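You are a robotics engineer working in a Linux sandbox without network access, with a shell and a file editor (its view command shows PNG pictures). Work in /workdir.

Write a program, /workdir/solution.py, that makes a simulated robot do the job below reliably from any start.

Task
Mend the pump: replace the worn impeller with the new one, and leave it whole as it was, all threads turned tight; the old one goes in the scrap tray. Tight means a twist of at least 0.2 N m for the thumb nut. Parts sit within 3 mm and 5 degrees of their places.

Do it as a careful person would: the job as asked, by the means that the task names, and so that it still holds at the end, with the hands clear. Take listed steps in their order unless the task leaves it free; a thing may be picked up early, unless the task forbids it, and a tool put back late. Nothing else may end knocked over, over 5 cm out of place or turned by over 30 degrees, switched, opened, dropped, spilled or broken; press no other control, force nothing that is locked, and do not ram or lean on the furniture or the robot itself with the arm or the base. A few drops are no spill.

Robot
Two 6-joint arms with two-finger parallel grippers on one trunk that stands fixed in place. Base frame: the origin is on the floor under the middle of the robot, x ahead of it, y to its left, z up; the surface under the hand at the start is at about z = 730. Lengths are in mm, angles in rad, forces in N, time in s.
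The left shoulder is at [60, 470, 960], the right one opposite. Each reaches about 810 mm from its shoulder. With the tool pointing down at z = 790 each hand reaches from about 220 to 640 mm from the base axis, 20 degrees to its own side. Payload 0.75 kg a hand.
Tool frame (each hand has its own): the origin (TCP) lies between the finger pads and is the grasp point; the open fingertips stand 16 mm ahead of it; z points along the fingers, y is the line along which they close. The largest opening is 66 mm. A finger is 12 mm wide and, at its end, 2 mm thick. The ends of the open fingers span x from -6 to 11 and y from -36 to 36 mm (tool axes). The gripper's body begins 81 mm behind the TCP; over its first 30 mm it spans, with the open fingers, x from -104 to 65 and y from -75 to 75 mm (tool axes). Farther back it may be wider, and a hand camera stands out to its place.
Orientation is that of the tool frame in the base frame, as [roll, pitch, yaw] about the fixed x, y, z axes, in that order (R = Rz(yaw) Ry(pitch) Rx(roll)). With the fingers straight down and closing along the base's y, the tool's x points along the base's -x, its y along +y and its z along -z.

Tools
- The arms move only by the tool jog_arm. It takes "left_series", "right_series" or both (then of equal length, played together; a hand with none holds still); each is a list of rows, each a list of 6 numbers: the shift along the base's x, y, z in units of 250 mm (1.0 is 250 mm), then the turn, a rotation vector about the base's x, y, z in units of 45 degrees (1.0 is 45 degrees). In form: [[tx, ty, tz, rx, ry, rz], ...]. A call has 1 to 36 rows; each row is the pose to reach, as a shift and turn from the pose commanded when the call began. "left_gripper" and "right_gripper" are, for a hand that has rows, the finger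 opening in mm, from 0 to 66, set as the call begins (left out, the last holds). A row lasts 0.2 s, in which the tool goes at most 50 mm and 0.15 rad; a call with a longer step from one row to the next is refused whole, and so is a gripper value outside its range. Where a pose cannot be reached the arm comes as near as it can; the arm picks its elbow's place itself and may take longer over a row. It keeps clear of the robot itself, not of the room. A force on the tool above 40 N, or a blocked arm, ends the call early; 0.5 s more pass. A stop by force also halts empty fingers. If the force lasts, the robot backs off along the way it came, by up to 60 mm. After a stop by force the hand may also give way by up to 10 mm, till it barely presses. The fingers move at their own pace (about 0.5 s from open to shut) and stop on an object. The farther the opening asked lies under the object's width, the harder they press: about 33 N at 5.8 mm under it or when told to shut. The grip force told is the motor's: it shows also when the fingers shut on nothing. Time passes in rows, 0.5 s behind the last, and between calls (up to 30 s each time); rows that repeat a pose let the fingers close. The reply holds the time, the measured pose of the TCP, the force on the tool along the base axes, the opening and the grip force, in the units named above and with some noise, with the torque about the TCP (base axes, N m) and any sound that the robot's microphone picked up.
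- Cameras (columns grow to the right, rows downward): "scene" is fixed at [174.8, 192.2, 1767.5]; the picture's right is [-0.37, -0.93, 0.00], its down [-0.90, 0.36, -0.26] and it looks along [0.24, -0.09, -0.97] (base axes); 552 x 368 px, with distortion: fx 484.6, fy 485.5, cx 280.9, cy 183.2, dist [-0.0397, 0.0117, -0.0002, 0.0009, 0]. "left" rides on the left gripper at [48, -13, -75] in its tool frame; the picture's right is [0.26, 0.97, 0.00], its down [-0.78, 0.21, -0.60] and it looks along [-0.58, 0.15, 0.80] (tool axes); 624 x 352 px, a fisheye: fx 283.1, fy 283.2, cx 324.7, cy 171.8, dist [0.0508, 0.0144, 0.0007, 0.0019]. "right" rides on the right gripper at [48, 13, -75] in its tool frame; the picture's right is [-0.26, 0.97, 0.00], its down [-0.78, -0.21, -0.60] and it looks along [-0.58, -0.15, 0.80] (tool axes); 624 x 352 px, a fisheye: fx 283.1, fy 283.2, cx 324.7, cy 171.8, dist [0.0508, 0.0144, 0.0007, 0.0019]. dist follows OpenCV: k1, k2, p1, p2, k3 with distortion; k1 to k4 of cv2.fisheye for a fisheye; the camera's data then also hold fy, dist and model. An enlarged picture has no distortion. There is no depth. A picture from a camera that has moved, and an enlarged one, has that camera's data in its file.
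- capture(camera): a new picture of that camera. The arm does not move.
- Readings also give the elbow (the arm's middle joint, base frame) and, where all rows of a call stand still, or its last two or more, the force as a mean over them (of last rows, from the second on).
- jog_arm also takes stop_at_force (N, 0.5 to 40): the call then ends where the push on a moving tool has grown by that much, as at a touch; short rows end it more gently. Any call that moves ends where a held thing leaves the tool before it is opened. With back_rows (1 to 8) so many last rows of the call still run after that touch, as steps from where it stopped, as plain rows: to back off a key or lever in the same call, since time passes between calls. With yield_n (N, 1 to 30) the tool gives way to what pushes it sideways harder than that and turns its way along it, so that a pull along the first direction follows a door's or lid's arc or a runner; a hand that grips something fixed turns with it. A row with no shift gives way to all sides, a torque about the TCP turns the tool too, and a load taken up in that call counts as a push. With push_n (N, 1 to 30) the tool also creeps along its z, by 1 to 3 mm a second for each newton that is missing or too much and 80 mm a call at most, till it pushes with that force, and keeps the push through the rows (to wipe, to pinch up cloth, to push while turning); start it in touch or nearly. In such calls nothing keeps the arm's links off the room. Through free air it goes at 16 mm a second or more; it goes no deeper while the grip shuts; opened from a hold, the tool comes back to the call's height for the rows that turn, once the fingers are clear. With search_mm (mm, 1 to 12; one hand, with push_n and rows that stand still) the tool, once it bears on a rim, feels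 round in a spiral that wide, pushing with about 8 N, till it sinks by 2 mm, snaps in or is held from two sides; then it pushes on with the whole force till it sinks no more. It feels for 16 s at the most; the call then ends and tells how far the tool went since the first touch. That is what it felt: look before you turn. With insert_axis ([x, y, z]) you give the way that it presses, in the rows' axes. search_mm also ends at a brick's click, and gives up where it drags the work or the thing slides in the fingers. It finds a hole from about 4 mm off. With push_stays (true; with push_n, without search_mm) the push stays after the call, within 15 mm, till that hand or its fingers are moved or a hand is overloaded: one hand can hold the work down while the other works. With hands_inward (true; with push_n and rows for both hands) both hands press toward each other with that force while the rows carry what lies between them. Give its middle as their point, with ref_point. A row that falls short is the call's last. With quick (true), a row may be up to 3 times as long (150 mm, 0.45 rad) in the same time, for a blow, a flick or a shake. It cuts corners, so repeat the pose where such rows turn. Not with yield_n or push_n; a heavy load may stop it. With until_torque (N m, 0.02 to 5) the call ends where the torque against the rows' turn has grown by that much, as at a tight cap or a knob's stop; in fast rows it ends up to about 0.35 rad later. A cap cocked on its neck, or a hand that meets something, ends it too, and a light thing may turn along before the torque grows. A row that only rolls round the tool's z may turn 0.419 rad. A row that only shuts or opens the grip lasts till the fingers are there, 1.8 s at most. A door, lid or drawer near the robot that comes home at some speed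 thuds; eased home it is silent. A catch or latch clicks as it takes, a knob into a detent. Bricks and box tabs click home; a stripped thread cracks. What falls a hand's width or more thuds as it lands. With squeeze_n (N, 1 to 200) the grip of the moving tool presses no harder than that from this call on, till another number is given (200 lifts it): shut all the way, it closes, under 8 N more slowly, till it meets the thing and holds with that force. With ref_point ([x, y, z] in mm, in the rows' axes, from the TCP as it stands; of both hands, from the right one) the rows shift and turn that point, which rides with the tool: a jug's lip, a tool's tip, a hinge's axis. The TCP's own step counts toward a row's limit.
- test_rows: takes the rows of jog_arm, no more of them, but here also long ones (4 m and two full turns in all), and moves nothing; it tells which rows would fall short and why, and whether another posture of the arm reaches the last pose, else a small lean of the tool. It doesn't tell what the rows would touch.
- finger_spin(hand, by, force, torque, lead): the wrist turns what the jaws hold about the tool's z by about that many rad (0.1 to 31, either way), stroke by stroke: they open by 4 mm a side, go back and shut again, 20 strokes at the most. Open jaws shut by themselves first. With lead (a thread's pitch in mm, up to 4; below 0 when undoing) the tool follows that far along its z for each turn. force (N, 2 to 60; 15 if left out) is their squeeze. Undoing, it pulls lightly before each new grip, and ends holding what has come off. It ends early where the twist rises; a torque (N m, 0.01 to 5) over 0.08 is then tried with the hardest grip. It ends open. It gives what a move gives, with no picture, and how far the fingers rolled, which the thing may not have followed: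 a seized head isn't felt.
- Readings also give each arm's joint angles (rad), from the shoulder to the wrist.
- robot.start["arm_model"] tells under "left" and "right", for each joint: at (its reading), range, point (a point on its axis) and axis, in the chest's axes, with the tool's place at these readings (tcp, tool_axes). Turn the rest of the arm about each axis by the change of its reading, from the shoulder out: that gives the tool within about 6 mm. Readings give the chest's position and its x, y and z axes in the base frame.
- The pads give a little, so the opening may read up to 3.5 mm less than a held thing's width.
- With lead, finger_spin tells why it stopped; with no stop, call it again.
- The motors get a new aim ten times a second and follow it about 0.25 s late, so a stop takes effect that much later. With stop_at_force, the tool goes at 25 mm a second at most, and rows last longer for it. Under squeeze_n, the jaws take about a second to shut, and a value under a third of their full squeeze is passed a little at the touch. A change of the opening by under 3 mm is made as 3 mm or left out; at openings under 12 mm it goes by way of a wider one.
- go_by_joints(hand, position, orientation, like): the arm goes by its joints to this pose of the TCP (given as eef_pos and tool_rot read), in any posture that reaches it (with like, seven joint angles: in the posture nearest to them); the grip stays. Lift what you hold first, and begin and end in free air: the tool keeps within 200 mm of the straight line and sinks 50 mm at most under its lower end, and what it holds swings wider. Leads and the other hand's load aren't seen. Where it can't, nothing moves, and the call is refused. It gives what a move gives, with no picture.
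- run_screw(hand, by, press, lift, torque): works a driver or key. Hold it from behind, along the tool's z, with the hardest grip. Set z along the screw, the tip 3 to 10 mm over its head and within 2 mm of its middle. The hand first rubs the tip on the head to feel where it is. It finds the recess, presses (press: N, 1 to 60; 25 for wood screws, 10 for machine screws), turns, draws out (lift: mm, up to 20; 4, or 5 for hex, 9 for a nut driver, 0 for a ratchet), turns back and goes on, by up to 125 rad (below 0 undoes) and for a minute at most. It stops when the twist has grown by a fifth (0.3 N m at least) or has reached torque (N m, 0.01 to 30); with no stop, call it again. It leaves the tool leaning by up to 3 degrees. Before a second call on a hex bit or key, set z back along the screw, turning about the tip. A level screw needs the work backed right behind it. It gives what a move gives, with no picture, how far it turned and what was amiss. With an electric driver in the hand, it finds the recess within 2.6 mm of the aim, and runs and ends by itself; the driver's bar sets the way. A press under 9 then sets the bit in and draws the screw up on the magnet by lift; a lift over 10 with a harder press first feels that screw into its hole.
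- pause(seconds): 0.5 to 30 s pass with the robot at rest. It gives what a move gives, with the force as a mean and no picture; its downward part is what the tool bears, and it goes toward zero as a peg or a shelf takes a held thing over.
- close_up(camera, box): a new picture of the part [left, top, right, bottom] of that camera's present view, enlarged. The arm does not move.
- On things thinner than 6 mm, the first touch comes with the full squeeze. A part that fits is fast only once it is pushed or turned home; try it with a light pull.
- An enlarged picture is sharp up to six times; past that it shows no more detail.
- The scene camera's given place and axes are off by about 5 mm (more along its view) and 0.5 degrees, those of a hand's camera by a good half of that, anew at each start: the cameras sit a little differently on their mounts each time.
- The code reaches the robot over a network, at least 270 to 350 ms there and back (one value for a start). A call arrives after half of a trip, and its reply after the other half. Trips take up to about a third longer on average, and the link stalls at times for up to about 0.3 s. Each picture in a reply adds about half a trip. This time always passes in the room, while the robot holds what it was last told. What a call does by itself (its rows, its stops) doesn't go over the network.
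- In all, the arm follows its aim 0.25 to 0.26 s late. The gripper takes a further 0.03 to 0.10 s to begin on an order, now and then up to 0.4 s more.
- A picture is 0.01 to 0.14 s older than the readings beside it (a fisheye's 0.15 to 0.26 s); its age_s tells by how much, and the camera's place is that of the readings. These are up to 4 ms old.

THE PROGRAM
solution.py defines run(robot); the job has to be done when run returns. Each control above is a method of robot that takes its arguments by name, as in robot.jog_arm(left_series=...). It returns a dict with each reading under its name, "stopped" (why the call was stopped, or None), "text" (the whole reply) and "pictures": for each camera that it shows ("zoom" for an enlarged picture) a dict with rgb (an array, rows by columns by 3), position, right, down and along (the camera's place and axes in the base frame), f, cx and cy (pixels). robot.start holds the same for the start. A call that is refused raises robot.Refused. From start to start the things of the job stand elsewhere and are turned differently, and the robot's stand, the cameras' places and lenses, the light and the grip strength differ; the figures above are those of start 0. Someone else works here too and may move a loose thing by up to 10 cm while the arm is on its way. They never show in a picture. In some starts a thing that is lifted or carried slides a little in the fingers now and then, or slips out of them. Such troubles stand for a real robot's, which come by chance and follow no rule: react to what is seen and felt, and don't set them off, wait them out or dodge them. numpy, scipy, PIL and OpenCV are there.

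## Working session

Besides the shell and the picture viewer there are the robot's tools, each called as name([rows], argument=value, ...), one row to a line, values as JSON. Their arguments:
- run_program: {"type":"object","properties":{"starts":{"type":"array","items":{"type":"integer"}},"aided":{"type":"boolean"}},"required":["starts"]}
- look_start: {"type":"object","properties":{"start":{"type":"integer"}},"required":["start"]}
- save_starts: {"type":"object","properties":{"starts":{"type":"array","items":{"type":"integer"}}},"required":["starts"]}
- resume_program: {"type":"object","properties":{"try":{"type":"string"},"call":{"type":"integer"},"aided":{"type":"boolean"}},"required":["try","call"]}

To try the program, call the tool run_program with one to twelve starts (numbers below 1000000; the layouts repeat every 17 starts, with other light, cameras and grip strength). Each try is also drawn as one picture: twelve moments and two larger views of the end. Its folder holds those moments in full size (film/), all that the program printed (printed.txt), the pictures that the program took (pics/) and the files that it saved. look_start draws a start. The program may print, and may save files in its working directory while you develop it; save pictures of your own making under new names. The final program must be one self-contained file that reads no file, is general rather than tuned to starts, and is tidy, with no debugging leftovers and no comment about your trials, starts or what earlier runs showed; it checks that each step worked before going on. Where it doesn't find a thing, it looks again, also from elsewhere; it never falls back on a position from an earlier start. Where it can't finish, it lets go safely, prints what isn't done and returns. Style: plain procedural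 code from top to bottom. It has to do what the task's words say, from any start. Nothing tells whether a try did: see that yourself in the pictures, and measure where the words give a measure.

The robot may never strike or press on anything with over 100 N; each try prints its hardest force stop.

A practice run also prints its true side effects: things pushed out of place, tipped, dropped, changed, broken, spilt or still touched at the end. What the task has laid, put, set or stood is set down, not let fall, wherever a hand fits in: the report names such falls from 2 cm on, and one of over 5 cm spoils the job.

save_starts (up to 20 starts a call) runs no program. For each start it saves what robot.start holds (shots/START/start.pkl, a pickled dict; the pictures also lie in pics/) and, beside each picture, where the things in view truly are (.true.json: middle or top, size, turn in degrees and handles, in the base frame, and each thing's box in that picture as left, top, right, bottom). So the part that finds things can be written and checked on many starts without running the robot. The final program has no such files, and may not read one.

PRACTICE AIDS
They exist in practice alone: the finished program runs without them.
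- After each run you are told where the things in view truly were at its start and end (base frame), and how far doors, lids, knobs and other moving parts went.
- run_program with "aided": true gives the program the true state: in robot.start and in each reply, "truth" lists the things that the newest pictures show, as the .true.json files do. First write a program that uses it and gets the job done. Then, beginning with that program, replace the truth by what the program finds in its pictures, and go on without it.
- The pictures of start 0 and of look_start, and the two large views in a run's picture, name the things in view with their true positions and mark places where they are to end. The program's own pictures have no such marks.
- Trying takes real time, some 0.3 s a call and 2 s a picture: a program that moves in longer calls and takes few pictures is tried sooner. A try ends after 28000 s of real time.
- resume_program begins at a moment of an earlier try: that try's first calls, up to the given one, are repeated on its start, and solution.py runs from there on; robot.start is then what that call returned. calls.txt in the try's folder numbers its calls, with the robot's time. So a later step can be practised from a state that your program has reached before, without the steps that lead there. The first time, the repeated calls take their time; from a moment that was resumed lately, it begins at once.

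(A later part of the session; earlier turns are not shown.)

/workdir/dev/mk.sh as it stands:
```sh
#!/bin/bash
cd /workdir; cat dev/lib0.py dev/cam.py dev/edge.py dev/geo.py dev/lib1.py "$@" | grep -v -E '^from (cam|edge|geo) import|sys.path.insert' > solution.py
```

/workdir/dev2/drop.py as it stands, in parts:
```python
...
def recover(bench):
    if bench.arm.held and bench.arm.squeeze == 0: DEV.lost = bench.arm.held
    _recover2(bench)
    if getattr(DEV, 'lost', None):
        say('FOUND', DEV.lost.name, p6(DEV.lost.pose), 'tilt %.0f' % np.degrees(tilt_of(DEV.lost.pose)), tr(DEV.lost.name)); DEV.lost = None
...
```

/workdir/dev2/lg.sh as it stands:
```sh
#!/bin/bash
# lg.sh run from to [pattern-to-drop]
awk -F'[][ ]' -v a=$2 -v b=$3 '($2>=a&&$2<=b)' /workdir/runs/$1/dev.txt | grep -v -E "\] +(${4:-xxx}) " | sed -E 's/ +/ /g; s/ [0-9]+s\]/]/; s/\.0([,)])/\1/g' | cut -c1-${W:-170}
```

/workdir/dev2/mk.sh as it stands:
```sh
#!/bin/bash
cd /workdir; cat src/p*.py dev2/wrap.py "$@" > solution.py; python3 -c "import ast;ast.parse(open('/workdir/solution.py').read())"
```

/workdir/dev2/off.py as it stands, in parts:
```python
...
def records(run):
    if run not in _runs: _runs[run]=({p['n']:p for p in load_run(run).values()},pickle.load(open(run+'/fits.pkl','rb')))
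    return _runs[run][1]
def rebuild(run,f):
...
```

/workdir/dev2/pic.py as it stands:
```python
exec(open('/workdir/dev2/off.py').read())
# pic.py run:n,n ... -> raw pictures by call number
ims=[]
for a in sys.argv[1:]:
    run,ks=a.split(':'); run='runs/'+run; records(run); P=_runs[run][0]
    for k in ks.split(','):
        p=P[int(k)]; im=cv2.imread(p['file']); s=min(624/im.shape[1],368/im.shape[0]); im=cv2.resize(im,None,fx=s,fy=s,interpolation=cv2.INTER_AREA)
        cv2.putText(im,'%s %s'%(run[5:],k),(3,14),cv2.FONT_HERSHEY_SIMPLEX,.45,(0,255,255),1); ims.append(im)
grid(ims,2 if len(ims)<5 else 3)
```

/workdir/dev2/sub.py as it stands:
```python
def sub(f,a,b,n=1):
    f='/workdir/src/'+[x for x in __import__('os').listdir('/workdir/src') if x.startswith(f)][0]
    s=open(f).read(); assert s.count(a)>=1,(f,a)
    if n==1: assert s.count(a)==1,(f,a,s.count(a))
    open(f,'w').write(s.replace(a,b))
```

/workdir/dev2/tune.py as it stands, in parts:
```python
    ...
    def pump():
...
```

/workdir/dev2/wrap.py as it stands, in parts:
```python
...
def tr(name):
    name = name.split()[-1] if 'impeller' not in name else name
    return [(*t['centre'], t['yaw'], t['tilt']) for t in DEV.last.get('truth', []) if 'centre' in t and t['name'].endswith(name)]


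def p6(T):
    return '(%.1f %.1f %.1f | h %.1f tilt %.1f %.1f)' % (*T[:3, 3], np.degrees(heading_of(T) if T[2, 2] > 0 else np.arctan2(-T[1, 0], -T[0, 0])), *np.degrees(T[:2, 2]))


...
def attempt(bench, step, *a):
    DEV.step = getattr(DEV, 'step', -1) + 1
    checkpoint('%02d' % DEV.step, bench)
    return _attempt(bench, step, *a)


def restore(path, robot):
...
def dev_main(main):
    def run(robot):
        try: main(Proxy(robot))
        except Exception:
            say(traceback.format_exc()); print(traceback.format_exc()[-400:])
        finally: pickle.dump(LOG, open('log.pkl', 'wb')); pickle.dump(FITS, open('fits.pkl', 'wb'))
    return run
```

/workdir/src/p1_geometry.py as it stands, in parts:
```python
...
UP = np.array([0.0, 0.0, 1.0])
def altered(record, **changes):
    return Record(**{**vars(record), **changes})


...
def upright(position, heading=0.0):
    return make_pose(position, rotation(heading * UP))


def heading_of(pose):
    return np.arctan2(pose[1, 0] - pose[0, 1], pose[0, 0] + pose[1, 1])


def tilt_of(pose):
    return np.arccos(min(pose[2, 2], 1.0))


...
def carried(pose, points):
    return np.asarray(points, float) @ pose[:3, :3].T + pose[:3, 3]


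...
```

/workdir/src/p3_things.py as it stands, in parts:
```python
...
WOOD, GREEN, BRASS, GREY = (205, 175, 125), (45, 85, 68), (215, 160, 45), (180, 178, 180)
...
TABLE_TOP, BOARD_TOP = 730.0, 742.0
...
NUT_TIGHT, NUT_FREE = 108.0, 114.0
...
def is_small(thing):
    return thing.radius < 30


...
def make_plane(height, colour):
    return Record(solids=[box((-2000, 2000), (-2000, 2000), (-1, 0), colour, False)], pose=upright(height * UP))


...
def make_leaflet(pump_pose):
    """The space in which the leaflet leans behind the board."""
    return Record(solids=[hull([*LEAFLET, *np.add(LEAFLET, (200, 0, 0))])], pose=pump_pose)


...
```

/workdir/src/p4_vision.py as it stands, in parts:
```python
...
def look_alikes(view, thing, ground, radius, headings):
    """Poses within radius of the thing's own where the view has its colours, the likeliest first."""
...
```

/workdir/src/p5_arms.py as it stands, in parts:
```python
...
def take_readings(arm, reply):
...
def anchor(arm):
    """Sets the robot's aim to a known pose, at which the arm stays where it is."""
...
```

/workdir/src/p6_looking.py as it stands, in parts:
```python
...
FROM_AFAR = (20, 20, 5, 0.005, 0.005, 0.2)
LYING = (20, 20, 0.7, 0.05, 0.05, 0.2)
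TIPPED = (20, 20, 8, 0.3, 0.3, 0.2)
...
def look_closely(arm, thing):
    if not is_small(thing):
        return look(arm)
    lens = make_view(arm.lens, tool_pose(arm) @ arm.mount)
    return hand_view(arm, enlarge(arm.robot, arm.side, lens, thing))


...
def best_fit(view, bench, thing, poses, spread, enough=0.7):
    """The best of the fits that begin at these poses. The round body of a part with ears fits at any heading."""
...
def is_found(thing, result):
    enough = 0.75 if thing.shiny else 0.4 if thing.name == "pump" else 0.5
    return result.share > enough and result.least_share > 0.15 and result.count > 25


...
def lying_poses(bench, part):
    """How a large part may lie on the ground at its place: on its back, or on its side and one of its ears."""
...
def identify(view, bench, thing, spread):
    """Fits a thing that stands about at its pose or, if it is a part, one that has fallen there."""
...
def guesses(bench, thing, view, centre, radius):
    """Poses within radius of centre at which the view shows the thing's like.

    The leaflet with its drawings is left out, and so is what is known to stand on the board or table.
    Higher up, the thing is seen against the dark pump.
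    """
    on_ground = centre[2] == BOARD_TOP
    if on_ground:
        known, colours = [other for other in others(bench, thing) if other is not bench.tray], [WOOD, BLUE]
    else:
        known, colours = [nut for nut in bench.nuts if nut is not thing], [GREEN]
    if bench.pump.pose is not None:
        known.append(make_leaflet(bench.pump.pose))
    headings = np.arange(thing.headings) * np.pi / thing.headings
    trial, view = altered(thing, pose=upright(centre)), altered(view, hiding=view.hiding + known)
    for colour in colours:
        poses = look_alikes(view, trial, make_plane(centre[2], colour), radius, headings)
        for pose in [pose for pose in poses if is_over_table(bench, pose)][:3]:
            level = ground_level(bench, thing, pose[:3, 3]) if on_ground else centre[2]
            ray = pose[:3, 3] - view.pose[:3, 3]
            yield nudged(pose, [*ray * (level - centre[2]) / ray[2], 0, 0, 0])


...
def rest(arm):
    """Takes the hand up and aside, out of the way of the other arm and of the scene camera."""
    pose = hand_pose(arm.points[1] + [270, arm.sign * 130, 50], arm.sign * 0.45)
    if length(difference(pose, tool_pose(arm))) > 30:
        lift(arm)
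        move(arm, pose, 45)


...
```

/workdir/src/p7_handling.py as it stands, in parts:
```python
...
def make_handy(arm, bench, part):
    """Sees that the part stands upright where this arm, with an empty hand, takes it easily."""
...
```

```bash
cd /workdir && W=175 dev2/lg.sh 059_start180 226 240 "fit" | cut -c1-150; echo ...; W=175 dev2/lg.sh 059_start180 376 407 "fit" | cut -c1-150; echo ...;  W=175 dev2/lg.sh 059_start180 543 591 "fit" | cut -c1-150
```

```text
[226] move left (491.9 94.2 905.4 | h -0.3 tilt 6.3 -0.1) off [-0.55 0.54 -1.57 0.12 0.17 -0.1 ] F [-2. 2.2 -4. ] T [-0.02 -0.13 -0.01] w 43.5 33
[227] move left (491.3 94.7 924.0 | h -0.4 tilt 6.2 0.1) off [ 0.31 -0.39 -2.21 -0.38 -0.42 0.16] F [ 6. -4.7 -0.8] T [ 0.14 0.1 -0.03] w 43.5 33
[228] DROP cover row 25 from (21.3 120.7 152.9 | h 0.0 tilt -0.1 0.3)
[230] TROUBLE in park the cover slipped out of the fingers
[230] RECOVER
[231] fingers 56.4 F [ 2.6 -1. -2.6] T [-0.12 -0.09 0.03] w 56.4 0
[231] SEARCH cover
[231] SPOT_FROM_HAND left cover
[232] move left (470.6 300.5 964.0 | h -24.4 tilt 0.0 0) off [ 0.03 -0.04 1.1 -0.22 -0.2 0.03] F [ 1.3 -1.5 -0.1] T [0.05 0.03 0.03] w 66.0 0
[233] FOUND cover (523.2 209.7 744.3 | h 13.1 tilt 0.0 0) tilt 0 [(508, 196, 759, -78, 4)]
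[233] TAKE_OFF cover
[233] CHECKPOINT 05 call 233
[233] TAKE_OFF hub cap
[233] PARK left hub cap
[233] PICK left hub cap
[234] move left (493.4 94.5 964.9 | h -42.4 tilt 0.0 0) off [-0.55 0.57 -4.69 -2.63 -2.85 -0.04] F [ 7.5 -7.4 1.9] T [0.1 0.1 0. ] w 66.0 0
[235] move left (493.4 94.5 903.2 | h -42.4 tilt 0.0 0) off [-0.24 0.7 -2.3 0.28 0.09 -0.02] F [ 5.8 -5.3 0.7] T [ 0.11 0.1 -0.04] w 66.0 0
[237] move left (493.2 94.6 877.4 | h -42.4 tilt 0.0 0) off [ 0.29 0.4 0.85 -0.07 -0.07 -0.01] F [ 2. -1.9 0.3] T [ 0.05 0.07 -0.01] w 31.0 0
[238] move left (493.2 94.6 861.4 | h -42.4 tilt 0.0 0) off [-0.22 -0.49 0.55 -0.07 -0.07 -0.15] F [ 6.1 -5.8 1.5] T [ 0.11 0.1 -0.01] w 31.0 0
[238] settle 0 off [-0.22 -0.49 0.55 -0.07 -0.07 -0.15] trim [ 0.38 -0.43 -0.39 0.49 0.43 0.2 ]
[239] fingers 0 F [ 4.1 -4.5 0.4] T [-0.03 0.1 -0.03] w 16.9 33
[240] TEXT heard: pop
[240] move left (493.0 94.3 884.5 | h -42.5 tilt 0.1 0) off [-0.03 0.72 1.11 0.14 -0.11 -0.02] F [-4.8 4.3 -1.9] T [-0.08 -0.07 -0.02] w 16.9 33
...
[376] move right (363.1 -8.6 924.0 | h 58.7 tilt 0.2 0.5) off [-0.91 0.22 -0.69 -0.03 0.16 0.17] F [ 1.4 0.9 -0.2] T [-0.02 0.06 -0.03] w 66.0 0
[377] move right (330.0 -600.2 1009.8 | h -25.8 tilt 0.0 0) off [-1.22 0.67 -1.3 0.07 0.33 0.19] F [-0.4 1. -1.6] T [-0.02 -0.02 0. ] w 66.0 0
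[378] move left (492.8 95.3 1010.1 | h -42.4 tilt 4.0 -3.7) off [-0.66 0.46 1.38 -2.55 -2.78 -0.09] F [-5.3 4.7 -3.6] T [-0.07 -0.03 0. ] w 66.0 0
[379] move left (492.8 95.3 914.2 | h -42.4 tilt 4.0 -3.7) off [ 0.73 1.13 0.38 0.11 -0.07 0.09] F [ 2.2 -2. 0.6] T [0.1 0.07 0.01] w 66.0 0
[380] PICK left new impeller
[381] move left (493.9 96.3 924.0 | h -42.2 tilt 4.1 -3.6) off [-0.21 -0.29 -1.71 -0.01 0.02 -0.08] F [-1.2 1.7 -1.8] T [-0.04 -0.02 -0.05] w 66.0 0
[382] move left (362.7 -7.6 924.0 | h -59.0 tilt 2.8 -4.7) off [ 0.85 -0.25 -0.73 0.15 0.01 -0. ] F [ 0.6 -0.6 -0.3] T [-0.04 0.02 0.03] w 66.0 0
[383] move left (362.7 -7.6 814.4 | h -59.0 tilt 2.8 -4.7) off [ 1.04 0.09 -0.15 0.15 -0.09 0.01] F [ 3.8 -4.8 -0.2] T [ 0.16 0.12 -0.03] w 66.0 0
[385] move left (363.1 -4.2 788.3 | h -58.8 tilt 2.8 -4.6) off [ 0.02 -0.17 -0.21 -0.02 0.16 0.2 ] F [-1.4 1.7 -0.8] T [-0.11 -0.17 0. ] w 33.0 0
[386] move left (363.1 -4.2 772.3 | h -58.8 tilt 2.8 -4.6) off [-0.16 0.02 0.59 -0.15 -0.06 -0.1 ] F [-2.7 3.5 -0.1] T [-0.12 -0.12 -0.01] w 33.0 0
[386] settle 0 off [-0.16 0.02 0.59 -0.15 -0.06 -0.1 ] trim [-0.05 1.69 -1.51 0.52 -1.01 1.19]
[387] fingers 0 F [ 2.5 -4.7 0.7] T [0.22 0.05 0.03] w 19.2 33
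[388] move left (363.1 -4.6 787.9 | h -58.9 tilt 3.0 -5) off [-0.52 0.38 -1.9 0.13 0.01 -0.1 ] F [ 2.1 -2.3 -3.3] T [ 0.04 0.06 -0.01] w 19.2 33
[388] INSERT left
[389] move left (362.6 -4.2 924.0 | h -59.0 tilt 2.9 -4.9) off [-0.33 0.13 -1.44 0.1 0.15 0.01] F [ 2.3 -5.7 -2. ] T [0.16 0.08 0.04] w 19.2 33
[390] move left (493.0 95.0 924.0 | h -42.4 tilt 4.3 -4) off [ 1.1 1.54 2.24 -0.19 -0.22 0.33] F [ 6. -4.8 -1. ] T [ 0.09 0.1 -0.03] w 19.2 32
[391] move left (493.0 95.0 894.8 | h -42.4 tilt 4.3 -4) off [-0.46 -0.74 2.62 -0.12 -0.13 -0.01] F [-2.8 3.2 -2.8] T [-0.06 -0.13 0.01] w 19.2 33
[392] CHECK_GRASP left
[394] move left (490.2 97.0 886.6 | h -42.3 tilt 6.5 -6.3) off [ 0.89 0.89 -1.64 0.07 -0.08 -0.08] F [ 0.3 0.3 -2.2] T [-0.03 -0.11 0.01] w 19.2 33
[398] settle 4 off [-1.11 0.49 -0.58 0.14 0.38 0.24] trim [ 0.44 3.21 -4.42 0.74 0.23 -0.9 ]
[399] move left (490.2 97.0 878.6 | h -42.3 tilt 6.5 -6.3) off [ 0.6 -0.35 1.97 -0.12 -0.14 -0.16] F [ 3.3 -3.1 -1.6] T [0.15 0.08 0.02] w 19.2 33
[400] move left (490.8 96.7 869.6 | h -42.5 tilt 6.5 -6.3) off [ 0.14 -0.07 0.96 -0. -0.17 0. ] F [ 4.4 -3.4 -1.6] T [0.11 0.13 0.05] w 19.2 33
[401] move left (490.8 96.7 859.6 | h -42.5 tilt 6.5 -6.3) off [ 0.48 -0.21 1.96 -0.13 -0.14 -0.03] F [-0.2 0.7 -3.7] T [-0.09 -0.13 -0.03] w 19.2 32
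[402] move left (490.8 96.7 851.1 | h -42.5 tilt 6.5 -6.3) off [ 0.51 -0.27 1.55 -0.05 -0.13 -0.03] F [-1.1 0.7 -2.4] T [ 0.07 -0.02 -0.03] w 19.2 33
[403] fingers 29 F [ 4.8 -3.2 -0.5] T [ 0.13 0.13 -0.02] w 29.3 0
[404] move left (491.6 96.0 864.6 | h -42.5 tilt 6.7 -6.5) off [-0.05 -0.72 0.01 -0.08 0.07 0. ] F [-0.8 1.5 -0.5] T [ 0.03 -0.08 -0.01] w 29.3 0
[405] move left (491.6 96.0 894.6 | h -42.5 tilt 6.7 -6.5) off [-0.07 -0.74 0.33 -0.12 0.1 0.04] F [ 0.3 -0.3 -1. ] T [0.04 0.01 0.03] w 66.0 0
[405] IS_ON_SEAT left new impeller
[407] CHECKPOINT 08 call 407
[407] INSTALL hub cap
[407] PICK left hub cap
...
[543] FOUND cover (527.9 237.5 743.4 | h 15.5 tilt 0.0 0) tilt 0 [(513, 224, 758, -76, 3)]
[543] INSTALL cover
[543] PARK left cover
[543] PICK left cover
[544] move left (528.6 239.5 964.0 | h -108.3 tilt -3.6 -10.8) off [-0.04 -0.46 0.59 0.01 0.08 -0.15] F [-2.3 0.1 -0.7] T [-0.02 -0.02 0.01] w 66.0 0
[545] move left (528.6 239.5 813.4 | h -108.3 tilt -3.6 -10.8) off [ 1.56 0.6 0.41 0. -0.09 0. ] F [ 2.8 -1.2 0.2] T [0.01 0.14 0.01] w 66.0 0
[547] move left (527.7 240.4 791.1 | h -96.8 tilt -1.3 -11.3) off [ 0.26 -0.16 0.93 -0.09 -0.24 -0.01] F [-2.3 0.6 -1.3] T [-0.02 -0.14 0.03] w 57.0 0
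[548] move left (527.7 240.4 775.1 | h -96.8 tilt -1.3 -11.3) off [-0.15 0.99 -0.11 0.2 -0.14 -0.05] F [-3.1 1.4 -1.6] T [-0.07 -0.13 0.05] w 57.0 0
[549] settle 1 off [-0.56 0.11 0.48 -0.08 -0.01 -0.07] trim [ 1.49 -0.16 3.66 1.83 -4.23 1.2 ]
[550] fingers 0 F [ 3.2 -0.9 1.9] T [ 0.02 0.23 -0.02] w 42.7 33
[551] move left (528.0 240.5 790.5 | h -96.5 tilt -1.0 -11.4) off [ 1.13 -0.07 -0.96 -0.07 -0.22 0.12] F [ 3.2 -1.3 -2.7] T [-0.04 0.04 0. ] w 42.6 33
[552] move left (529.1 240.4 924.0 | h -96.4 tilt -0.8 -11.4) off [ 0.07 0.4 -0.6 0.05 0.11 0.04] F [ 0.8 0.6 -3.3] T [-0.05 0.06 0.01] w 42.6 32
[553] move left (546.3 296.0 924.0 | h -110.8 tilt -3.1 -7.4) off [ 0.68 -0.37 0.85 -0.02 -0.05 0.08] F [ 2.1 -1.5 -1.4] T [0.06 0.12 0.01] w 42.6 33
[554] move left (546.3 296.0 800.5 | h -110.8 tilt -3.1 -7.4) off [ 0.41 -0.91 1.32 -0.04 -0.1 -0.08] F [ 0. -0.6 -1.6] T [-0.02 -0.03 -0.02] w 42.7 3
[554] SET_DOWN left
[554] CHECK_GRASP left
[556] move left (545.8 295.8 796.5 | h -110.6 tilt -3.2 -7.5) off [ 1.07 -0.7 1.76 0.07 -0.5 0. ] F [-1.7 0.9 -2. ] T [-0.05 -0.11 0.04] w 42.7 33
[557] move left (545.8 295.8 785.5 | h -110.6 tilt -3.2 -7.5) off [ 0.13 -0.81 0.11 -0.18 -0.13 0.12] F [-2.3 0.5 -1.8] T [-0.05 -0.1 -0.03] w 42.7 33
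[558] move left (545.8 295.8 776.5 | h -110.6 tilt -3.2 -7.5) off [ 0.49 0.66 -0.59 0.15 -0.23 -0.06] F [ 0.2 0.4 -2.6] T [-0.02 -0.11 0.03] w 42.7 32
[559] move left (545.8 295.8 767.5 | h -110.6 tilt -3.2 -7.5) off [ 2.1 -0.53 3.81 -0.22 -0.29 0.01] F [ 2.6 -1.1 1.4] T [-0.15 -0.01 -0.04] w 42.6 32
[560] fingers 57 F [ 0.1 -0.8 0.6] T [-0.01 0.03 0.04] w 56.6 0
[561] move left (547.9 295.4 783.3 | h -110.6 tilt -2.8 -7.6) off [-0.75 0.01 -1.38 0.1 -0.03 0.13] F [-0.8 0.2 -1. ] T [-0.01 -0.17 -0.02] w 56.6 0
[562] move left (547.9 295.4 813.3 | h -110.6 tilt -2.8 -7.6) off [-0.22 0.49 -0.15 0.15 0.07 0.09] F [-0.1 -0.1 -0.4] T [ 0.03 0.09 -0.01] w 65.6 0
[564] move left (547.7 296.2 932.4 | h -110.3 tilt -2.8 -7.4) off [ 0.13 0.3 -1.97 -0.04 0.12 0.02] F [ 1.6 0.1 -0.6] T [0. 0. 0.02] w 65.6 0
[565] move left (492.6 94.5 932.4 | h 0.1 tilt 6.6 0) off [-0.41 -0.34 1.64 -0.06 0.17 -0.12] F [-0.9 -0.1 0. ] T [0.1 0.03 0.02] w 65.6 0
[566] PICK left cover
[567] move left (546.3 293.4 934.0 | h -0.0 tilt 6.6 -0) off [ 0.91 -0.33 -1.84 -0.19 0.12 0.16] F [ 3.8 -1.8 0.7] T [-0.01 0.06 -0.02] w 65.6 0
[568] move left (546.3 293.4 812.2 | h -0.0 tilt 6.6 -0) off [-1.02 -0.17 1.25 -0.25 -0.02 -0.01] F [-4. 1.1 -0.7] T [-0.07 -0.14 -0.01] w 65.6 0
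[570] move left (546.4 294.3 786.6 | h 0.1 tilt 6.6 0) off [ 0.83 1.29 0.73 0.14 0.01 -0.03] F [-0.9 0.7 -0.8] T [-0.07 -0.14 0. ] w 56.6 0
[571] move left (546.4 294.3 770.6 | h 0.1 tilt 6.6 0) off [ 0.3 -0.12 0.21 0.01 -0.11 -0.17] F [ 4.7 -1.2 -0.7] T [ 0.05 0.15 -0.01] w 56.6 0
[571] settle 0 off [ 0.3 -0.12 0.21 0.01 -0.11 -0.17] trim [ 1.94 -0.4 6.4 1.1 -5.33 1.53]
[572] fingers 0 F [ 3.7 -1.6 2.8] T [0.47 0.15 0.07] w 43.5 33
[573] move left (546.2 294.3 785.9 | h -0.0 tilt 6.5 -0.1) off [-0.07 -1.03 -0.46 -0.16 -0.13 0.11] F [ 2.3 -0.6 -2.7] T [-0.01 -0.05 0.02] w 43.5 33
[573] INSERT left
[574] move left (546.2 293.3 924.0 | h 0.1 tilt 6.6 -0.3) off [-1.34 0.04 -2.18 -0.16 0.23 0.27] F [-1.4 1.1 -3.1] T [ 0.03 -0.01 0. ] w 43.5 33
[575] move left (492.0 94.4 924.0 | h -0.6 tilt 6.5 -0.2) off [-0.16 0.44 0.42 -0.32 -0.42 -0.04] F [ 2.7 -1.7 -1.8] T [0.03 0.12 0. ] w 43.5 33
[576] move left (492.0 94.4 904.0 | h -0.6 tilt 6.5 -0.2) off [ 0.53 -0.97 1.77 -0.27 -0.02 -0.17] F [ 0.1 1.3 -3.5] T [-0.13 -0.08 -0.02] w 43.5 34
[577] CHECK_GRASP left
[579] move left (492.8 94.2 892.7 | h -0.6 tilt 6.2 -0.2) off [-0.51 0.81 -1.31 0.08 0.28 0.09] F [-0.2 1.1 -2.7] T [ 0.02 -0.04 0.03] w 43.5 33
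[583] settle 4 off [-0.02 -0.01 -1.47 -0.14 -0.07 0.18] trim [ 1.73 -0.27 2.3 -0.07 -3.72 -0.55]
[584] move left (492.8 94.2 884.7 | h -0.6 tilt 6.2 -0.2) off [ 0.3 -0.74 1.53 -0.14 -0.07 0. ] F [ 3.2 -5.5 -0.6] T [0.18 0.08 0.04] w 43.5 33
[585] move left (493.1 93.5 875.7 | h -0.6 tilt 6.2 -0.2) off [ 0.24 -0.06 1.23 -0.14 -0.07 0.16] F [ 4.1 -4.6 -0.2] T [0.2 0.1 0.11] w 43.5 33
[586] move left (493.1 93.5 865.2 | h -0.6 tilt 6.2 -0.2) off [ 0.48 0.07 2.53 0.03 -0.23 0.16] F [ 5.6 -6.3 5.6] T [0.5 0.2 0.07] w 43.5 33
[587] fingers 53 F [ 5. -5.7 -0.2] T [ 0.1 0.05 -0.02] w 53.5 0
[588] move left (494.0 93.0 879.0 | h -0.5 tilt 6.6 -0.3) off [-0.15 -0.53 -0.68 -0.06 -0.12 0.07] F [ 6.6 -4.9 1.1] T [0.11 0.12 0.02] w 53.5 0
[589] move left (494.0 93.0 909.0 | h -0.5 tilt 6.6 -0.3) off [ 0.21 -0.21 0.14 -0.16 -0.14 -0.06] F [-0.4 0.1 -0.9] T [-0.05 -0.03 0. ] w 66.0 0
[589] IS_ON_SEAT left cover
[591] CHECKPOINT 10 call 591
[591] INSTALL strainer
```

```bash
cd /workdir && W=175 dev2/lg.sh 059_start180 284 341 "xxx" | awk '!/ fit / || ($0 ~ /share (0\.[6-9]|1\.)/)' | sed -E 's/ T \[[^]]*\]//; s/moved \[[^]]*\]//' | cut -c1-140 | grep -v -E "settle|SPOT|RECOVER" | head -70
```

```text
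[284] move left (361.4 -9.2 801.0 | h -59.1 tilt 3.1 -5.2) off [ 0.27 -0.2 0.94 -0.1 -0.14 0.02] F [-0.3 -1.3 -2.9] w 19.2 33
[285] move left (361.4 -9.2 790.0 | h -59.1 tilt 3.1 -5.2) off [-0.1 0.11 -0.98 0.07 -0.09 0.01] F [ 2.6 -5.8 -2.4] w 19.2 33
[286] move left (361.4 -9.2 781.0 | h -59.1 tilt 3.1 -5.2) off [ 0.21 -0.23 0.62 -0.1 -0.14 0. ] F [-1.7 3.6 -2.2] w 19.2 33
[287] move left (361.4 -9.2 772.0 | h -59.1 tilt 3.1 -5.2) off [-0.08 -0.18 1.31 -0.14 -0.08 0.1 ] F [-1.2 1.2 -1.9] w 19.2 33
[288] move left (361.4 -9.2 770.0 | h -59.1 tilt 3.1 -5.2) off [ 0.72 -0.79 3.03 -0.25 -0.23 -0.01] F [ 2.1 -2.7 0.5] w 19.2 33
[289] fingers 33 F [ 3. -6.3 -1.4] w 33.2 0
[290] move left (362.3 -10.2 785.0 | h -59.2 tilt 3.4 -5.5) off [-0.41 0.36 -2. 0.1 0.06 0.01] F [ 1.3 -3.7 -1.4] w 33.2 0
[291] move left (362.3 -10.2 815.0 | h -59.2 tilt 3.4 -5.5) off [-0.27 0.26 -1.17 0.14 0. -0.06] F [ 1.8 -2.3 -0.4] w 66.0 0
[292] fit 100 worn impeller share 0.98 n 132 (362.2 -9.9 741.9 | h -1.0 tilt 0.0 -0)  [(347, -26, 753, -96, 0)]
[293] move left (361.9 -9.6 924.0 | h -59.1 tilt 3.4 -5.3) off [-0.76 0.4 -1.36 0.01 0.07 -0.13] F [-0.9 1.5 -1.3] w 66.0 0
[294] move left (330.0 599.8 1009.8 | h 25.8 tilt 0.0 0) off [ 0.08 -0.92 0.26 -0.12 0.07 -0.06] F [-1. -0.1 -0.9] w 66.0 0
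[295] move right (370.6 -65.7 991.8 | h 52.5 tilt 14.4 18.7) off [ 0.05 -0.74 0.95 0.04 -0.13 -0.01] F [ 0.1 -1. -0.5] w 66.0 0
[296] fit 101 pump share 0.82 n 296 (490.7 85.2 743.7 | h -0.3 tilt -2.7 0.4)  [(486, 80, 802, -90, 0)]
[297] move right (401.0 -26.0 941.8 | h 83.6 tilt 11.1 14.5) off [-1.61 -0.01 -0.22 -0.14 0.12 -0.04] F [-2.6 -3.4 -2.5] w 66.0 0
[298] fit 102 pump share 0.79 n 277 (493.0 94.3 741.2 | h -0.1 tilt -0.0 -0.1)  [(486, 80, 802, -90, 0)]
[299] move right (401.0 -26.0 941.8 | h 21.4 tilt 11.1 14.5) off [ 0.87 -0.22 -0.64 0.16 -0.05 -0.17] F [ 0.9 0.6 -0.9] w 66.0 0
[300] fit 103 pump share 0.80 n 205 (492.0 93.0 741.0 | h -0.1 tilt 0.3 -0.2)  [(486, 80, 802, -90, 0)]
[301] move right (340.1 -105.3 931.8 | h 52.5 tilt 23.1 30.1) off [ 1.23 1.27 4.36 0.46 -0.49 -0.21] F [ 1.7 -0.3 -0.1] w 66.0 0
[302] fit 104 pump share 0.75 n 267 (496.2 93.3 741.8 | h -0.7 tilt 0.1 -0)  [(486, 80, 802, -90, 0)]
[302] fit 105 fingers share 1.00 n 72 (-1.1 -1.2 1.8 | h -0.1 tilt 0.0 -0.1)  
[302] fit 106 fingers share 1.00 n 72 (-1.1 -1.2 1.7 | h -0.1 tilt 0.1 -0.1)  
[302] fit 107 fingers share 1.00 n 72 (-1.1 -1.2 1.7 | h -0.1 tilt 0.1 -0.1)  
[302] fit 108 fingers share 0.88 n 63 (1.1 1.9 -5.2 | h 0.5 tilt 0.1 0.3)  
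[302] fit 109 fingers share 1.00 n 72 (-1.1 -1.2 1.8 | h -0.1 tilt 0.1 -0.1)  
[302] calib right [ 0.69 -0.04 0.25 1.77 1.34 0.31] [28.56 6.52 3.66] [ 1.05 1.14 -1.74 -0.22 -0.22 0.16]
[303] move right (403.7 -178.0 936.0 | h 42.2 tilt 0.0 0) off [-1.08 0.25 -0.2 -0.07 0.23 0.18] F [-3.5 -2.2 -1.7] w 66.0 0
[304] move right (403.7 -178.0 892.0 | h 42.2 tilt 0.0 0) off [ 0.62 1.04 0.61 -0.01 0.04 0.09] F [2.4 0.9 0.4] w 66.0 0
[305] fit 110 scrap tray share 0.73 n 158 (406.3 -176.8 742.2 | h -90.3 tilt -0.0 -0)  [(389, -190, 754, -90, 0)]
[305] PICK right worn impeller
[306] move right (404.4 -177.3 924.0 | h 42.2 tilt 0.1 0) off [ 0.06 0.73 -1.23 0.01 0.15 0.23] F [2.5 2.3 0.4] w 66.0 0
[307] move right (362.2 -9.9 924.0 | h 58.9 tilt 0.0 0) off [ 0.01 -1.19 0.15 -0.02 0.17 0.09] F [-1. -1. 0.2] w 66.0 0
[308] move right (362.2 -9.9 813.4 | h 58.9 tilt 0.0 0) off [ 0.05 0.28 0.22 0.02 0.12 -0.15] F [1.2 0.8 0.4] w 66.0 0
[309] TROUBLE in pick the worn impeller is not where it was
[310] fingers 66.0 F [ 1.7 2.3 -0.5] w 66.0 0
[311] move right (362.4 -9.4 833.6 | h 58.8 tilt -0.1 0.1) off [ 0.23 0.49 -1.73 -0.04 -0.07 0.07] F [ 2. 3. -1.1] w 66.0 0
[312] move right (362.7 -8.9 924.0 | h 58.8 tilt -0.0 0.1) off [-0.99 -0.2 -1.05 -0.21 0.11 0.01] F [-1.7 -3.9 -2.7] w 66.0 0
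[312] SEARCH worn impeller
[313] move right (331.2 -61.3 964.0 | h 58.9 tilt 0.0 0) off [ 0.78 1.61 0.09 0.24 -0.07 0.12] F [ 0.8 1.1 -0.5] w 66.0 0
[314] fit 137 worn impeller share 0.99 n 158 (375.2 41.5 741.6 | h 2.7 tilt -0.0 0)  [(359, 29, 753, -92, 0)]
[314] SCRAP
[315] move right (406.3 -176.8 964.1 | h 42.1 tilt 0.0 0) off [ 0.23 1.56 0.04 0.18 -0.15 0.04] F [2.7 3.8 1.6] w 66.0 0
[316] move right (406.3 -176.8 892.2 | h 42.1 tilt 0.0 0) off [ 0.3 -0.53 0.82 0.14 -0.12 -0.14] F [2.3 1.4 1. ] w 66.0 0
[317] fit 138 scrap tray share 0.78 n 164 (406.4 -176.6 742.4 | h -90.4 tilt -0.0 -0)  [(389, -190, 754, -90, 0)]
[317] PICK right worn impeller
[318] move right (406.8 -177.3 924.0 | h 41.9 tilt 0.2 0.1) off [-0.27 0.63 -1.06 0.06 0.15 0.17] F [1.4 1.6 1.1] w 66.0 0
[319] move right (374.6 40.8 924.0 | h 49.0 tilt 3.0 3.5) off [-0.31 0.51 0.31 0.13 -0.05 -0.11] F [3.5 8.1 2.4] w 66.0 0
[320] move right (374.6 40.8 813.6 | h 49.0 tilt 3.0 3.5) off [ 0.7 -0.91 -0.17 -0.03 -0. -0.11] F [ 1.2 0.9 -0.4] w 66.0 0
[321] fit 139 worn impeller share 0.94 n 122 (372.7 42.1 741.5 | h 3.7 tilt -0.0 0)  [(359, 29, 753, -92, 0)]
[322] move right (372.1 41.5 787.4 | h 49.2 tilt 2.8 3.3) off [-0.84 -0.53 -0.34 -0.13 0.21 0.15] F [-2.4 -3.8 -0.1] w 33.0 0
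[323] move right (372.1 41.5 771.4 | h 49.2 tilt 2.8 3.3) off [-0.18 -0.49 0.17 -0.05 0.12 0.21] F [ 1. 1.1 -0.3] w 33.0 0
[324] fingers 0 F [-1.2 -2.6 0.6] w 19.2 33
[325] move right (372.2 41.0 786.8 | h 49.4 tilt 2.8 3.1) off [ 0.24 -0.03 -1.6 -0.23 0.08 0.16] F [-2.3 -5.9 -3.2] w 19.2 33
[326] move right (372.5 41.0 924.0 | h 49.6 tilt 2.7 2.9) off [ 0.47 -0.5 -1.73 1.92 -1.05 -0.23] F [ 6.3 8.7 -0.2] w 19.2 33
[327] move right (390.8 -190.7 924.0 | h 42.1 tilt 3.1 2.8) off [ 1.69 0.37 0.92 0.1 -0.32 0.12] F [ 1.3 0.2 -2.9] w 19.2 33
[328] move right (390.8 -190.7 841.7 | h 42.1 tilt 3.1 2.8) off [-0.12 1.53 1.88 0.12 0.01 0.2 ] F [ 1.1 1.3 -1.9] w 19.2 33
[329] fit 140 scrap tray share 0.89 n 93 (405.9 -177.5 742.5 | h -90.0 tilt -0.0 -0)  [(389, -190, 754, -90, 0)]
[330] move right (405.1 -178.2 826.8 | h 42.0 tilt 3.1 2.8) off [ 0.57 -0.32 1.25 -0.1 -0.03 -0.01] F [ 0.5 0.1 -2.5] w 19.2 33
[330] SET_DOWN right
[330] CHECK_GRASP right
[331] fit 141 worn impeller share 0.94 n 97 (406.7 -177.8 797.7 | h -3.7 tilt -0.2 0.3)  [(390, -191, 808, -99, 0)]
[331] fit 142 worn impeller share 0.96 n 100 (406.7 -177.8 797.7 | h -3.7 tilt -0.2 0.5)  [(390, -191, 808, -99, 0)]
[332] move right (405.0 -178.6 803.6 | h 42.0 tilt 3.1 3) off [ 1.49 1.59 0.11 0.16 -0.26 0.03] F [ 1.4 1. -1.6] w 19.2 33
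[333] move right (405.0 -178.6 792.6 | h 42.0 tilt 3.1 3) off [ 0.68 0.57 -0.14 0.11 -0.16 0.11] F [-0.5 1.5 -3. ] w 19.2 33
[334] move right (405.0 -178.6 783.6 | h 42.0 tilt 3.1 3) off [ 0.72 0.11 0.1 -0.03 0.03 -0.02] F [ 0.5 -0.1 -3. ] w 19.2 33
[335] move right (405.0 -178.6 774.6 | h 42.0 tilt 3.1 3) off [ 0.47 0.52 3.01 0.03 -0.07 -0.16] F [-0.4 -0.6 4. ] w 19.2 33
[336] fingers 33 F [1.4 0.4 0.2] w 33.3 0
[337] move right (405.7 -178.0 789.7 | h 42.0 tilt 3.3 3) off [-0.37 0.12 -1.42 0.11 0.1 0.05] F [ 3.1 2. -1. ] w 33.3 0
[338] move right (405.7 -178.0 819.7 | h 42.0 tilt 3.3 3) off [-0.66 -0.32 -1.71 -0.19 -0.03 0.17] F [-0.8 0.2 -1.7] w 66.0 0
[339] fit 143 worn impeller share 0.83 n 119 (406.4 -177.1 746.9 | h -6.4 tilt 0.0 0)  [(389, -190, 757, -100, 0)]
[340] move right (405.9 -177.5 872.5 | h 42.0 tilt 0.0 0) off [-1.05 -0.7 -0.35 0.08 0.29 -0.19] F [-2.3 -1.4 -1.6] w 66.0 0
```

```bash
cd /workdir && W=200 dev2/lg.sh 059_start177 226 250 "xxx" | awk '!/ fit / || ($0 ~ /share (0\.[4-9]|1\.)/)' | sed -E 's/ F \[.*//; s/moved \[[^]]*\]//' | cut -c1-170 | head -40; python3 dev2/pic.py 059_start177:234,236,238 2>&1 | tail -1
```

```text
[226] fingers 0
[227] move left (479.0 80.2 904.8 | h 0.0 tilt 5.5 -0.1) off [-0.67 0.15 -1.93 0.12 0.22 -0.19]
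[228] move left (478.3 80.3 924.0 | h -0.2 tilt 5.2 -0) off [-0.18 -0.12 -3.07 -0.18 -0.11 -0.32]
[229] DROP cover row 22 from (9.0 59.4 151.4 | h -0.5 tilt 0.2 0.4)
[231] TROUBLE in park the cover slipped out of the fingers
[231] RECOVER
[232] fingers 56.4
[232] SEARCH cover
[232] SPOT_FROM_HAND left cover
[233] move left (449.8 231.9 964.0 | h -31.8 tilt 0.0 0) off [-0.38 -0.43 1.27 -0.25 -0.05 0.13]
[234] SPOT_FROM_HAND left cover
[235] move left (446.6 174.4 964.0 | h 25.5 tilt 0.0 0) off [-0.55 0.26 0.12 0.11 0.1 -0.16]
[236] fit 375 cover share 0.52 n 50 (492.8 76.6 840.3 | h -0.2 tilt -12.8 15.1)  [(479, 152, 846, -64, 30)]
[236] fit 383 cover share 0.58 n 56 (492.0 77.4 841.8 | h -86.5 tilt -13.5 13.4)  [(479, 152, 846, -64, 30)]
[236] SPOT_FROM_HAND left cover
[237] move left (499.8 260.2 964.0 | h -89.1 tilt 0.0 0) off [-0.97 0.32 -0.18 0.36 0.14 -0.12]
[239] move left (330.0 600.1 1010.0 | h 25.8 tilt 0.0 0) off [-0.82 0.39 1.29 -0.1 0.07 0.02]
[239] SPOT_FROM_AFAR cover
[248] SPOT_FROM_AFAR cover
```

View /workdir/v.png

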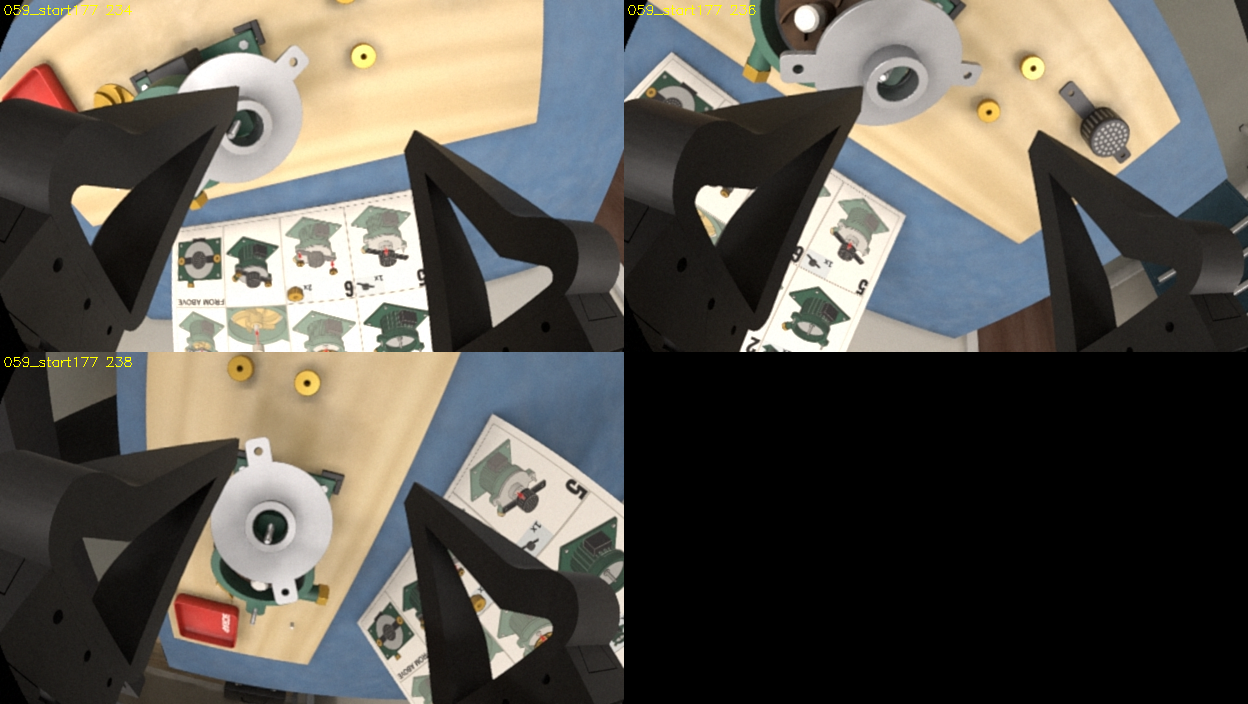

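```bash
cd /workdir && cp -r src src_old11 && cat > dev2/t_177.py <<'EOF'
exec(open('/workdir/dev2/off.py').read())
import time
run='runs/059_start177'
R=records(run)
for n in (234,236,238):
    fs=[f for f in R if f['n']==n]
    v,b,t=rebuild(run,fs[0])
    P=b.pump.pose
    print('call',n,'pump',P[:3,3])
    for height in (120,109,98,85,135):
        centre=carried(P,height*UP)
        for colour in (GREEN,WOOD):
            t0=time.time()
            view=altered(v,hiding=v.hiding+[make_leaflet(P)]+b.nuts)
            poses=look_alikes(view,altered(t,pose=upright(centre)),make_plane(centre[2],colour),90,np.arange(12)*np.pi/12)[:3]
            for p in poses:
                r=identify(v,b,altered(t,pose=p),FROM_AFAR)
                print(height,colour,p[:3,3],'%.0f'%np.degrees(heading_of(p)),'-> %.2f %d %.2f'%(r.share,r.count,r.least_share),r.pose[:3,3],'h %.0f tilt %.0f'%(np.degrees(heading_of(r.pose)),np.degrees(tilt_of(r.pose))), is_found(t,r))
EOF
timeout 550 python3 dev2/t_177.py
```

```text
call 234 pump [479.55  80.26 742.09]
call 236 pump [479.55  80.26 742.09]
85 (205, 175, 125) [475.12 151.72 827.09] 30 -> 0.92 159 0.89 [479.96 145.85 833.59] h 23 tilt 29 True
85 (205, 175, 125) [470.69 151.72 827.09] 15 -> 0.91 157 0.88 [479.97 145.88 833.51] h 23 tilt 29 True
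85 (205, 175, 125) [470.69 151.72 827.09] 105 -> 0.91 158 0.88 [479.98 145.87 833.53] h 23 tilt 29 True
call 238 pump [479.55  80.26 742.09]
120 (205, 175, 125) [475.12 182.84 862.09] 30 -> 0.78 135 0.75 [479.22 146.   834.19] h 23 tilt 29 True
120 (205, 175, 125) [475.12 182.84 862.09] 15 -> 0.79 137 0.74 [479.23 145.93 834.11] h 23 tilt 29 True
120 (205, 175, 125) [475.12 182.84 862.09] 45 -> 0.77 137 0.73 [479.22 145.96 834.16] h 23 tilt 29 True
109 (205, 175, 125) [479.55 172.33 851.09] 30 -> 0.77 134 0.73 [479.21 145.98 834.16] h 23 tilt 29 True
109 (205, 175, 125) [479.55 172.33 851.09] 15 -> 0.77 134 0.72 [479.22 145.96 834.13] h 23 tilt 29 True
109 (205, 175, 125) [479.55 172.33 851.09] 45 -> 0.77 134 0.75 [479.2  146.05 834.21] h 23 tilt 29 True
98 (205, 175, 125) [479.55 161.91 840.09] 30 -> 0.77 133 0.70 [479.22 145.97 834.13] h 23 tilt 29 True
98 (205, 175, 125) [479.55 161.91 840.09] 15 -> 0.77 134 0.70 [479.22 145.98 834.17] h 23 tilt 29 True
98 (205, 175, 125) [479.55 166.34 840.09] 45 -> 0.78 135 0.73 [479.21 146.02 834.18] h 23 tilt 29 True
85 (205, 175, 125) [479.55 146.69 827.09] 15 -> 0.78 139 0.73 [479.21 145.92 834.02] h 23 tilt 29 True
85 (205, 175, 125) [483.98 146.69 827.09] 30 -> 0.79 140 0.73 [479.2  145.98 834.11] h 23 tilt 29 True
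85 (205, 175, 125) [479.55 146.69 827.09] 135 -> 0.77 136 0.72 [479.23 145.94 834.16] h -157 tilt 29 True
135 (205, 175, 125) [470.69 179.23 877.09] 30 -> 0.26 47 0.17 [469.41 176.92 875.98] h 29 tilt 0 False
135 (205, 175, 125) [470.69 179.23 877.09] 15 -> 0.22 45 0.10 [470.23 174.38 869.29] h 5 tilt 0 False
```

```bash
cd /workdir && cat > /tmp/e.py <<'EOF'
exec(open('/workdir/dev2/sub.py').read())
sub('p6', "if nut is not thing], [GREEN]\n", "if nut is not thing], [GREEN, WOOD]\n")
sub('p6', "    Higher up, the thing is seen against the dark pump.\n", "    Higher up, the thing is seen against the dark pump or the board.\n")
sub('p6', """        if not is_small(thing):
            lying = best_fit(view, bench, thing, lying_poses(bench, thing), LYING)
            fallen = max(fallen, lying, key=support)
""", """        if is_small(thing):
            fallen = best_fit(view, bench, thing, [fallen.pose], TIPPED)
        else:
            fallen = max(fallen, best_fit(view, bench, thing, lying_poses(bench, thing), LYING), key=support)
""")
EOF
python3 /tmp/e.py; for r in $(ls runs | cut -c1-3 | sort -u); do if grep -qs DROP runs/${r}_*/dev.txt; then python3 dev2/drops.py $r 2>/dev/null | grep -E "^ +[0-9]+ " | sed "s/^/$r/" ; fi; done > /tmp/alldrops.txt; wc -l /tmp/alldrops.txt; cut -c1-3 /tmp/alldrops.txt | uniq -c; grep -c "nut(" /tmp/alldrops.txt; grep -E "true [^]]* z(-[0-9]+|[0-5]) |not to be found" /tmp/alldrops.txt | cut -c1-150
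```

```text
258 /tmp/alldrops.txt
     17 046
     91 047
     75 049
     75 059
94
047   09 | 440 pick fingers missed cover | 445 pick cover is not where it was | 484 pick cover is not where it was | 522 pick cover is not where it wa
047   04 @214 cover(22,108,152) -> @222 z99 t8 [true +27,+102 z56 t68] | 225 pick cover is not where it was | 257 pick cover is not where it was | 293
049   06 @233 worn(-66,-61,154) | 273 search worn impeller is not to be found -> @300 z2 t0 [true +3,-1 z11 t180] | 315 pick worn impeller is not wher
049   09 @410 cover(12,93,155) | 454 search cover is not to be found | 496 search cover is not to be found | 538 search cover is not to be found | 580
049   09 @371 cover(17,93,155) -> @380 z5 t22 [true -8,-0 z12 t180] | 384 pick cover is not where it was | 395 pick cover is not where it was | 425 pi
049   11 @473 nut(-51,72,141) -> @557 z139 t47 [true -45,+193 z13 t90] | 560 pick nut is not where it was | 632 pick nut is not where it was | 706 sea
059   04 @229 cover(9,59,151) | 279 search cover is not to be found | 327 search cover is not to be found | 375 search cover is not to be found | 423 
059   02 @114 nut(-4,68,156) -> @131 z-4 t82 [true -8,-7 z1 t90]
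059   02 @113 nut(-4,68,134) | 170 search nut is not to be found | 224 search nut is not to be found | 281 search nut is not to be found | 335 search 
```

```bash
cd /workdir && cat dev2/x20.py; sed -n 120,200p dev2/wrap.py; sed -n 56,62p runs/059_start181/calls.txt | cut -c1-150; sed -n 228,234p runs/059_start177/calls.txt | cut -c1-150
```

```text
def experiment(robot):
    bench = restore('/workdir/runs/049_start172/state_10.pkl', robot)
    arm, part = bench.left, bench.strainer
    for a in (bench.left, bench.right):
        if a.side + '_tool_rot' in robot.start: take_readings(a, robot.start)
    anchor(arm)
    part.seated = False; part.pose = upright([*carried(bench.pump.pose, [-27, 96, 0])[:2], BOARD_TOP]); bench.missing = part
    recover(bench)
    print(p6(part.pose), '%.2f' % tilt_of(part.pose), tr(part.name))
    for k in range(AGAIN):
        attempt(bench, lambda bench: make_handy(arm, bench, part))
        print(p6(part.pose), '%.2f' % tilt_of(part.pose), tr(part.name))
        pick(arm, bench, part, part.pose); here = tool_pose(arm)
        lift(arm)
        spot = carried(bench.pump.pose, [*SPOTS[k], 0])
        hand = nudged(pinch_pose(spot + 130 * UP, bearing(arm, spot) + TURNS[k], 0), np.zeros(6))
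        move(arm, hand)
        move(arm, pinch_pose(spot + 42 * UP, bearing(arm, spot) + TURNS[k], LEANS[k]))
        arm.held = None; set_fingers(arm, 66); move(arm, hand)
        part.pose = upright(spot); bench.missing = part; recover(bench)
        print('dropped', p6(part.pose), '%.2f' % tilt_of(part.pose), tr(part.name))
    print(attempt(bench, install, part), p6(part.pose), tr(part.name))
    rest(bench.arm); robot.capture(camera='scene')
run = dev_main(experiment)


def dev_main(main):
    def run(robot):
        try: main(Proxy(robot))
        except Exception:
            say(traceback.format_exc()); print(traceback.format_exc()[-400:])
        finally: pickle.dump(LOG, open('log.pkl', 'wb')); pickle.dump(FITS, open('fits.pkl', 'wb'))
    return run
56 151.7 s jog_arm
57 153.6 s jog_arm
58 155.3 s jog_arm
59 156.4 s jog_arm
60 158.1 s jog_arm
61 161.4 s jog_arm
62 161.8 s capture
228 511.1 s jog_arm
229 513.3 s jog_arm
230 514.7 s jog_arm
231 515.7 s jog_arm
232 517.4 s jog_arm
233 520.2 s jog_arm
234 520.5 s capture
```

```bash
cd /workdir && cat > dev2/x21.py <<'EOF'

def experiment(robot):
    bench = restore('/workdir/runs/%s/state_%s.pkl' % (RUN, STATE), robot)
    arm, part = bench.left, PART(bench)
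    for a in (bench.left, bench.right):
        if a.side + '_tool_rot' in robot.start: take_readings(a, robot.start)
    anchor(arm)
    if part in bench.nuts: part.seat[2, 3] = NUT_FREE
    part.seated = False; part.pose = upright([*carried(bench.pump.pose, [*PLACE, 0])[:2], BOARD_TOP]); bench.missing = part
    recover(bench)
    print(p6(part.pose), '%.2f' % tilt_of(part.pose), tr(part.name))
    for step in STEPS(bench):
        print(attempt(bench, *step), p6(part.pose), tr(part.name))
    rest(bench.arm); robot.capture(camera='scene')
run = dev_main(experiment)
EOF
cat > /tmp/c.py <<'EOF'

RUN, STATE, PLACE = '059_start181', '01', (-2, -65)
PART = lambda b: b.nuts[0]
STEPS = lambda b: [(take_off_nut, b.nuts[0], (-70, 180)), (lambda b: make_handy(b.left, b, b.nuts[0]),)]
EOF
dev2/mk.sh /tmp/c.py dev2/x21.py
```

```text
(no output)
```

resume_program(try="059_start181", call=60, aided=true)

```text
start 181: the program ran to its end; ended at 278 s after 52 calls; force stops 0; side effects: none; picture: runs/060_start181/film.png
truly, at the start (base frame, mm): new impeller middle [476.0, -158.0, 753.0], turned -29.0 degrees; pump cover middle [429.0, 130.0, 852.0], turned -90.0 degrees; inlet strainer middle [429.0, 130.0, 863.0], turned -90.0 degrees; thumb nut middle [429.0, 196.0, 858.0], turned -90.0 degrees; thumb nut middle [429.0, 64.0, 858.0], turned -90.0 degrees; scrap tray top [339.0, -140.0, 746.0], turned -90.0 degrees; coolant pump middle [436.0, 130.0, 802.0], turned -90.0 degrees; scrap tray middle [339.0, -140.0, 754.0], turned -90.0 degrees; pump board middle [409.0, 130.0, 742.0], turned -90.0 degrees; leaflet middle [711.0, 133.0, 863.0], turned -90.0 degrees
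truly, at the end (base frame, mm): new impeller middle [476.0, -158.0, 753.0], turned -29.0 degrees; pump cover middle [429.0, 130.0, 852.0], turned -90.0 degrees; inlet strainer middle [429.0, 130.0, 863.0], turned -90.0 degrees; thumb nut middle [429.0, 196.0, 858.0], turned -90.0 degrees; thumb nut middle [363.0, 314.0, 750.0], turned -44.0 degrees; scrap tray top [339.0, -140.0, 746.0], turned -90.0 degrees
(396.8 98.1 866.8 | h 113.4 tilt 1.3 -1.2) 3.11 [(429.0, 196.0, 858.0, -90.0, 0), (395.0, 91.0, 854.0, -80.0, 180)]
True (375.9 329.3 754.9 | h 152.5 tilt -26.8 -50.6) [(429.0, 196.0, 858.0, -90.0, 0), (367.0, 315.0, 755.0, -27.0, 90)]
True (368.0 320.7 742.1 | h -42.8 tilt 0.0 0.0) [(429.0, 196.0, 858.0, -90.0, 0), (363.0, 314.0, 750.0, -44.0, 0)]
```

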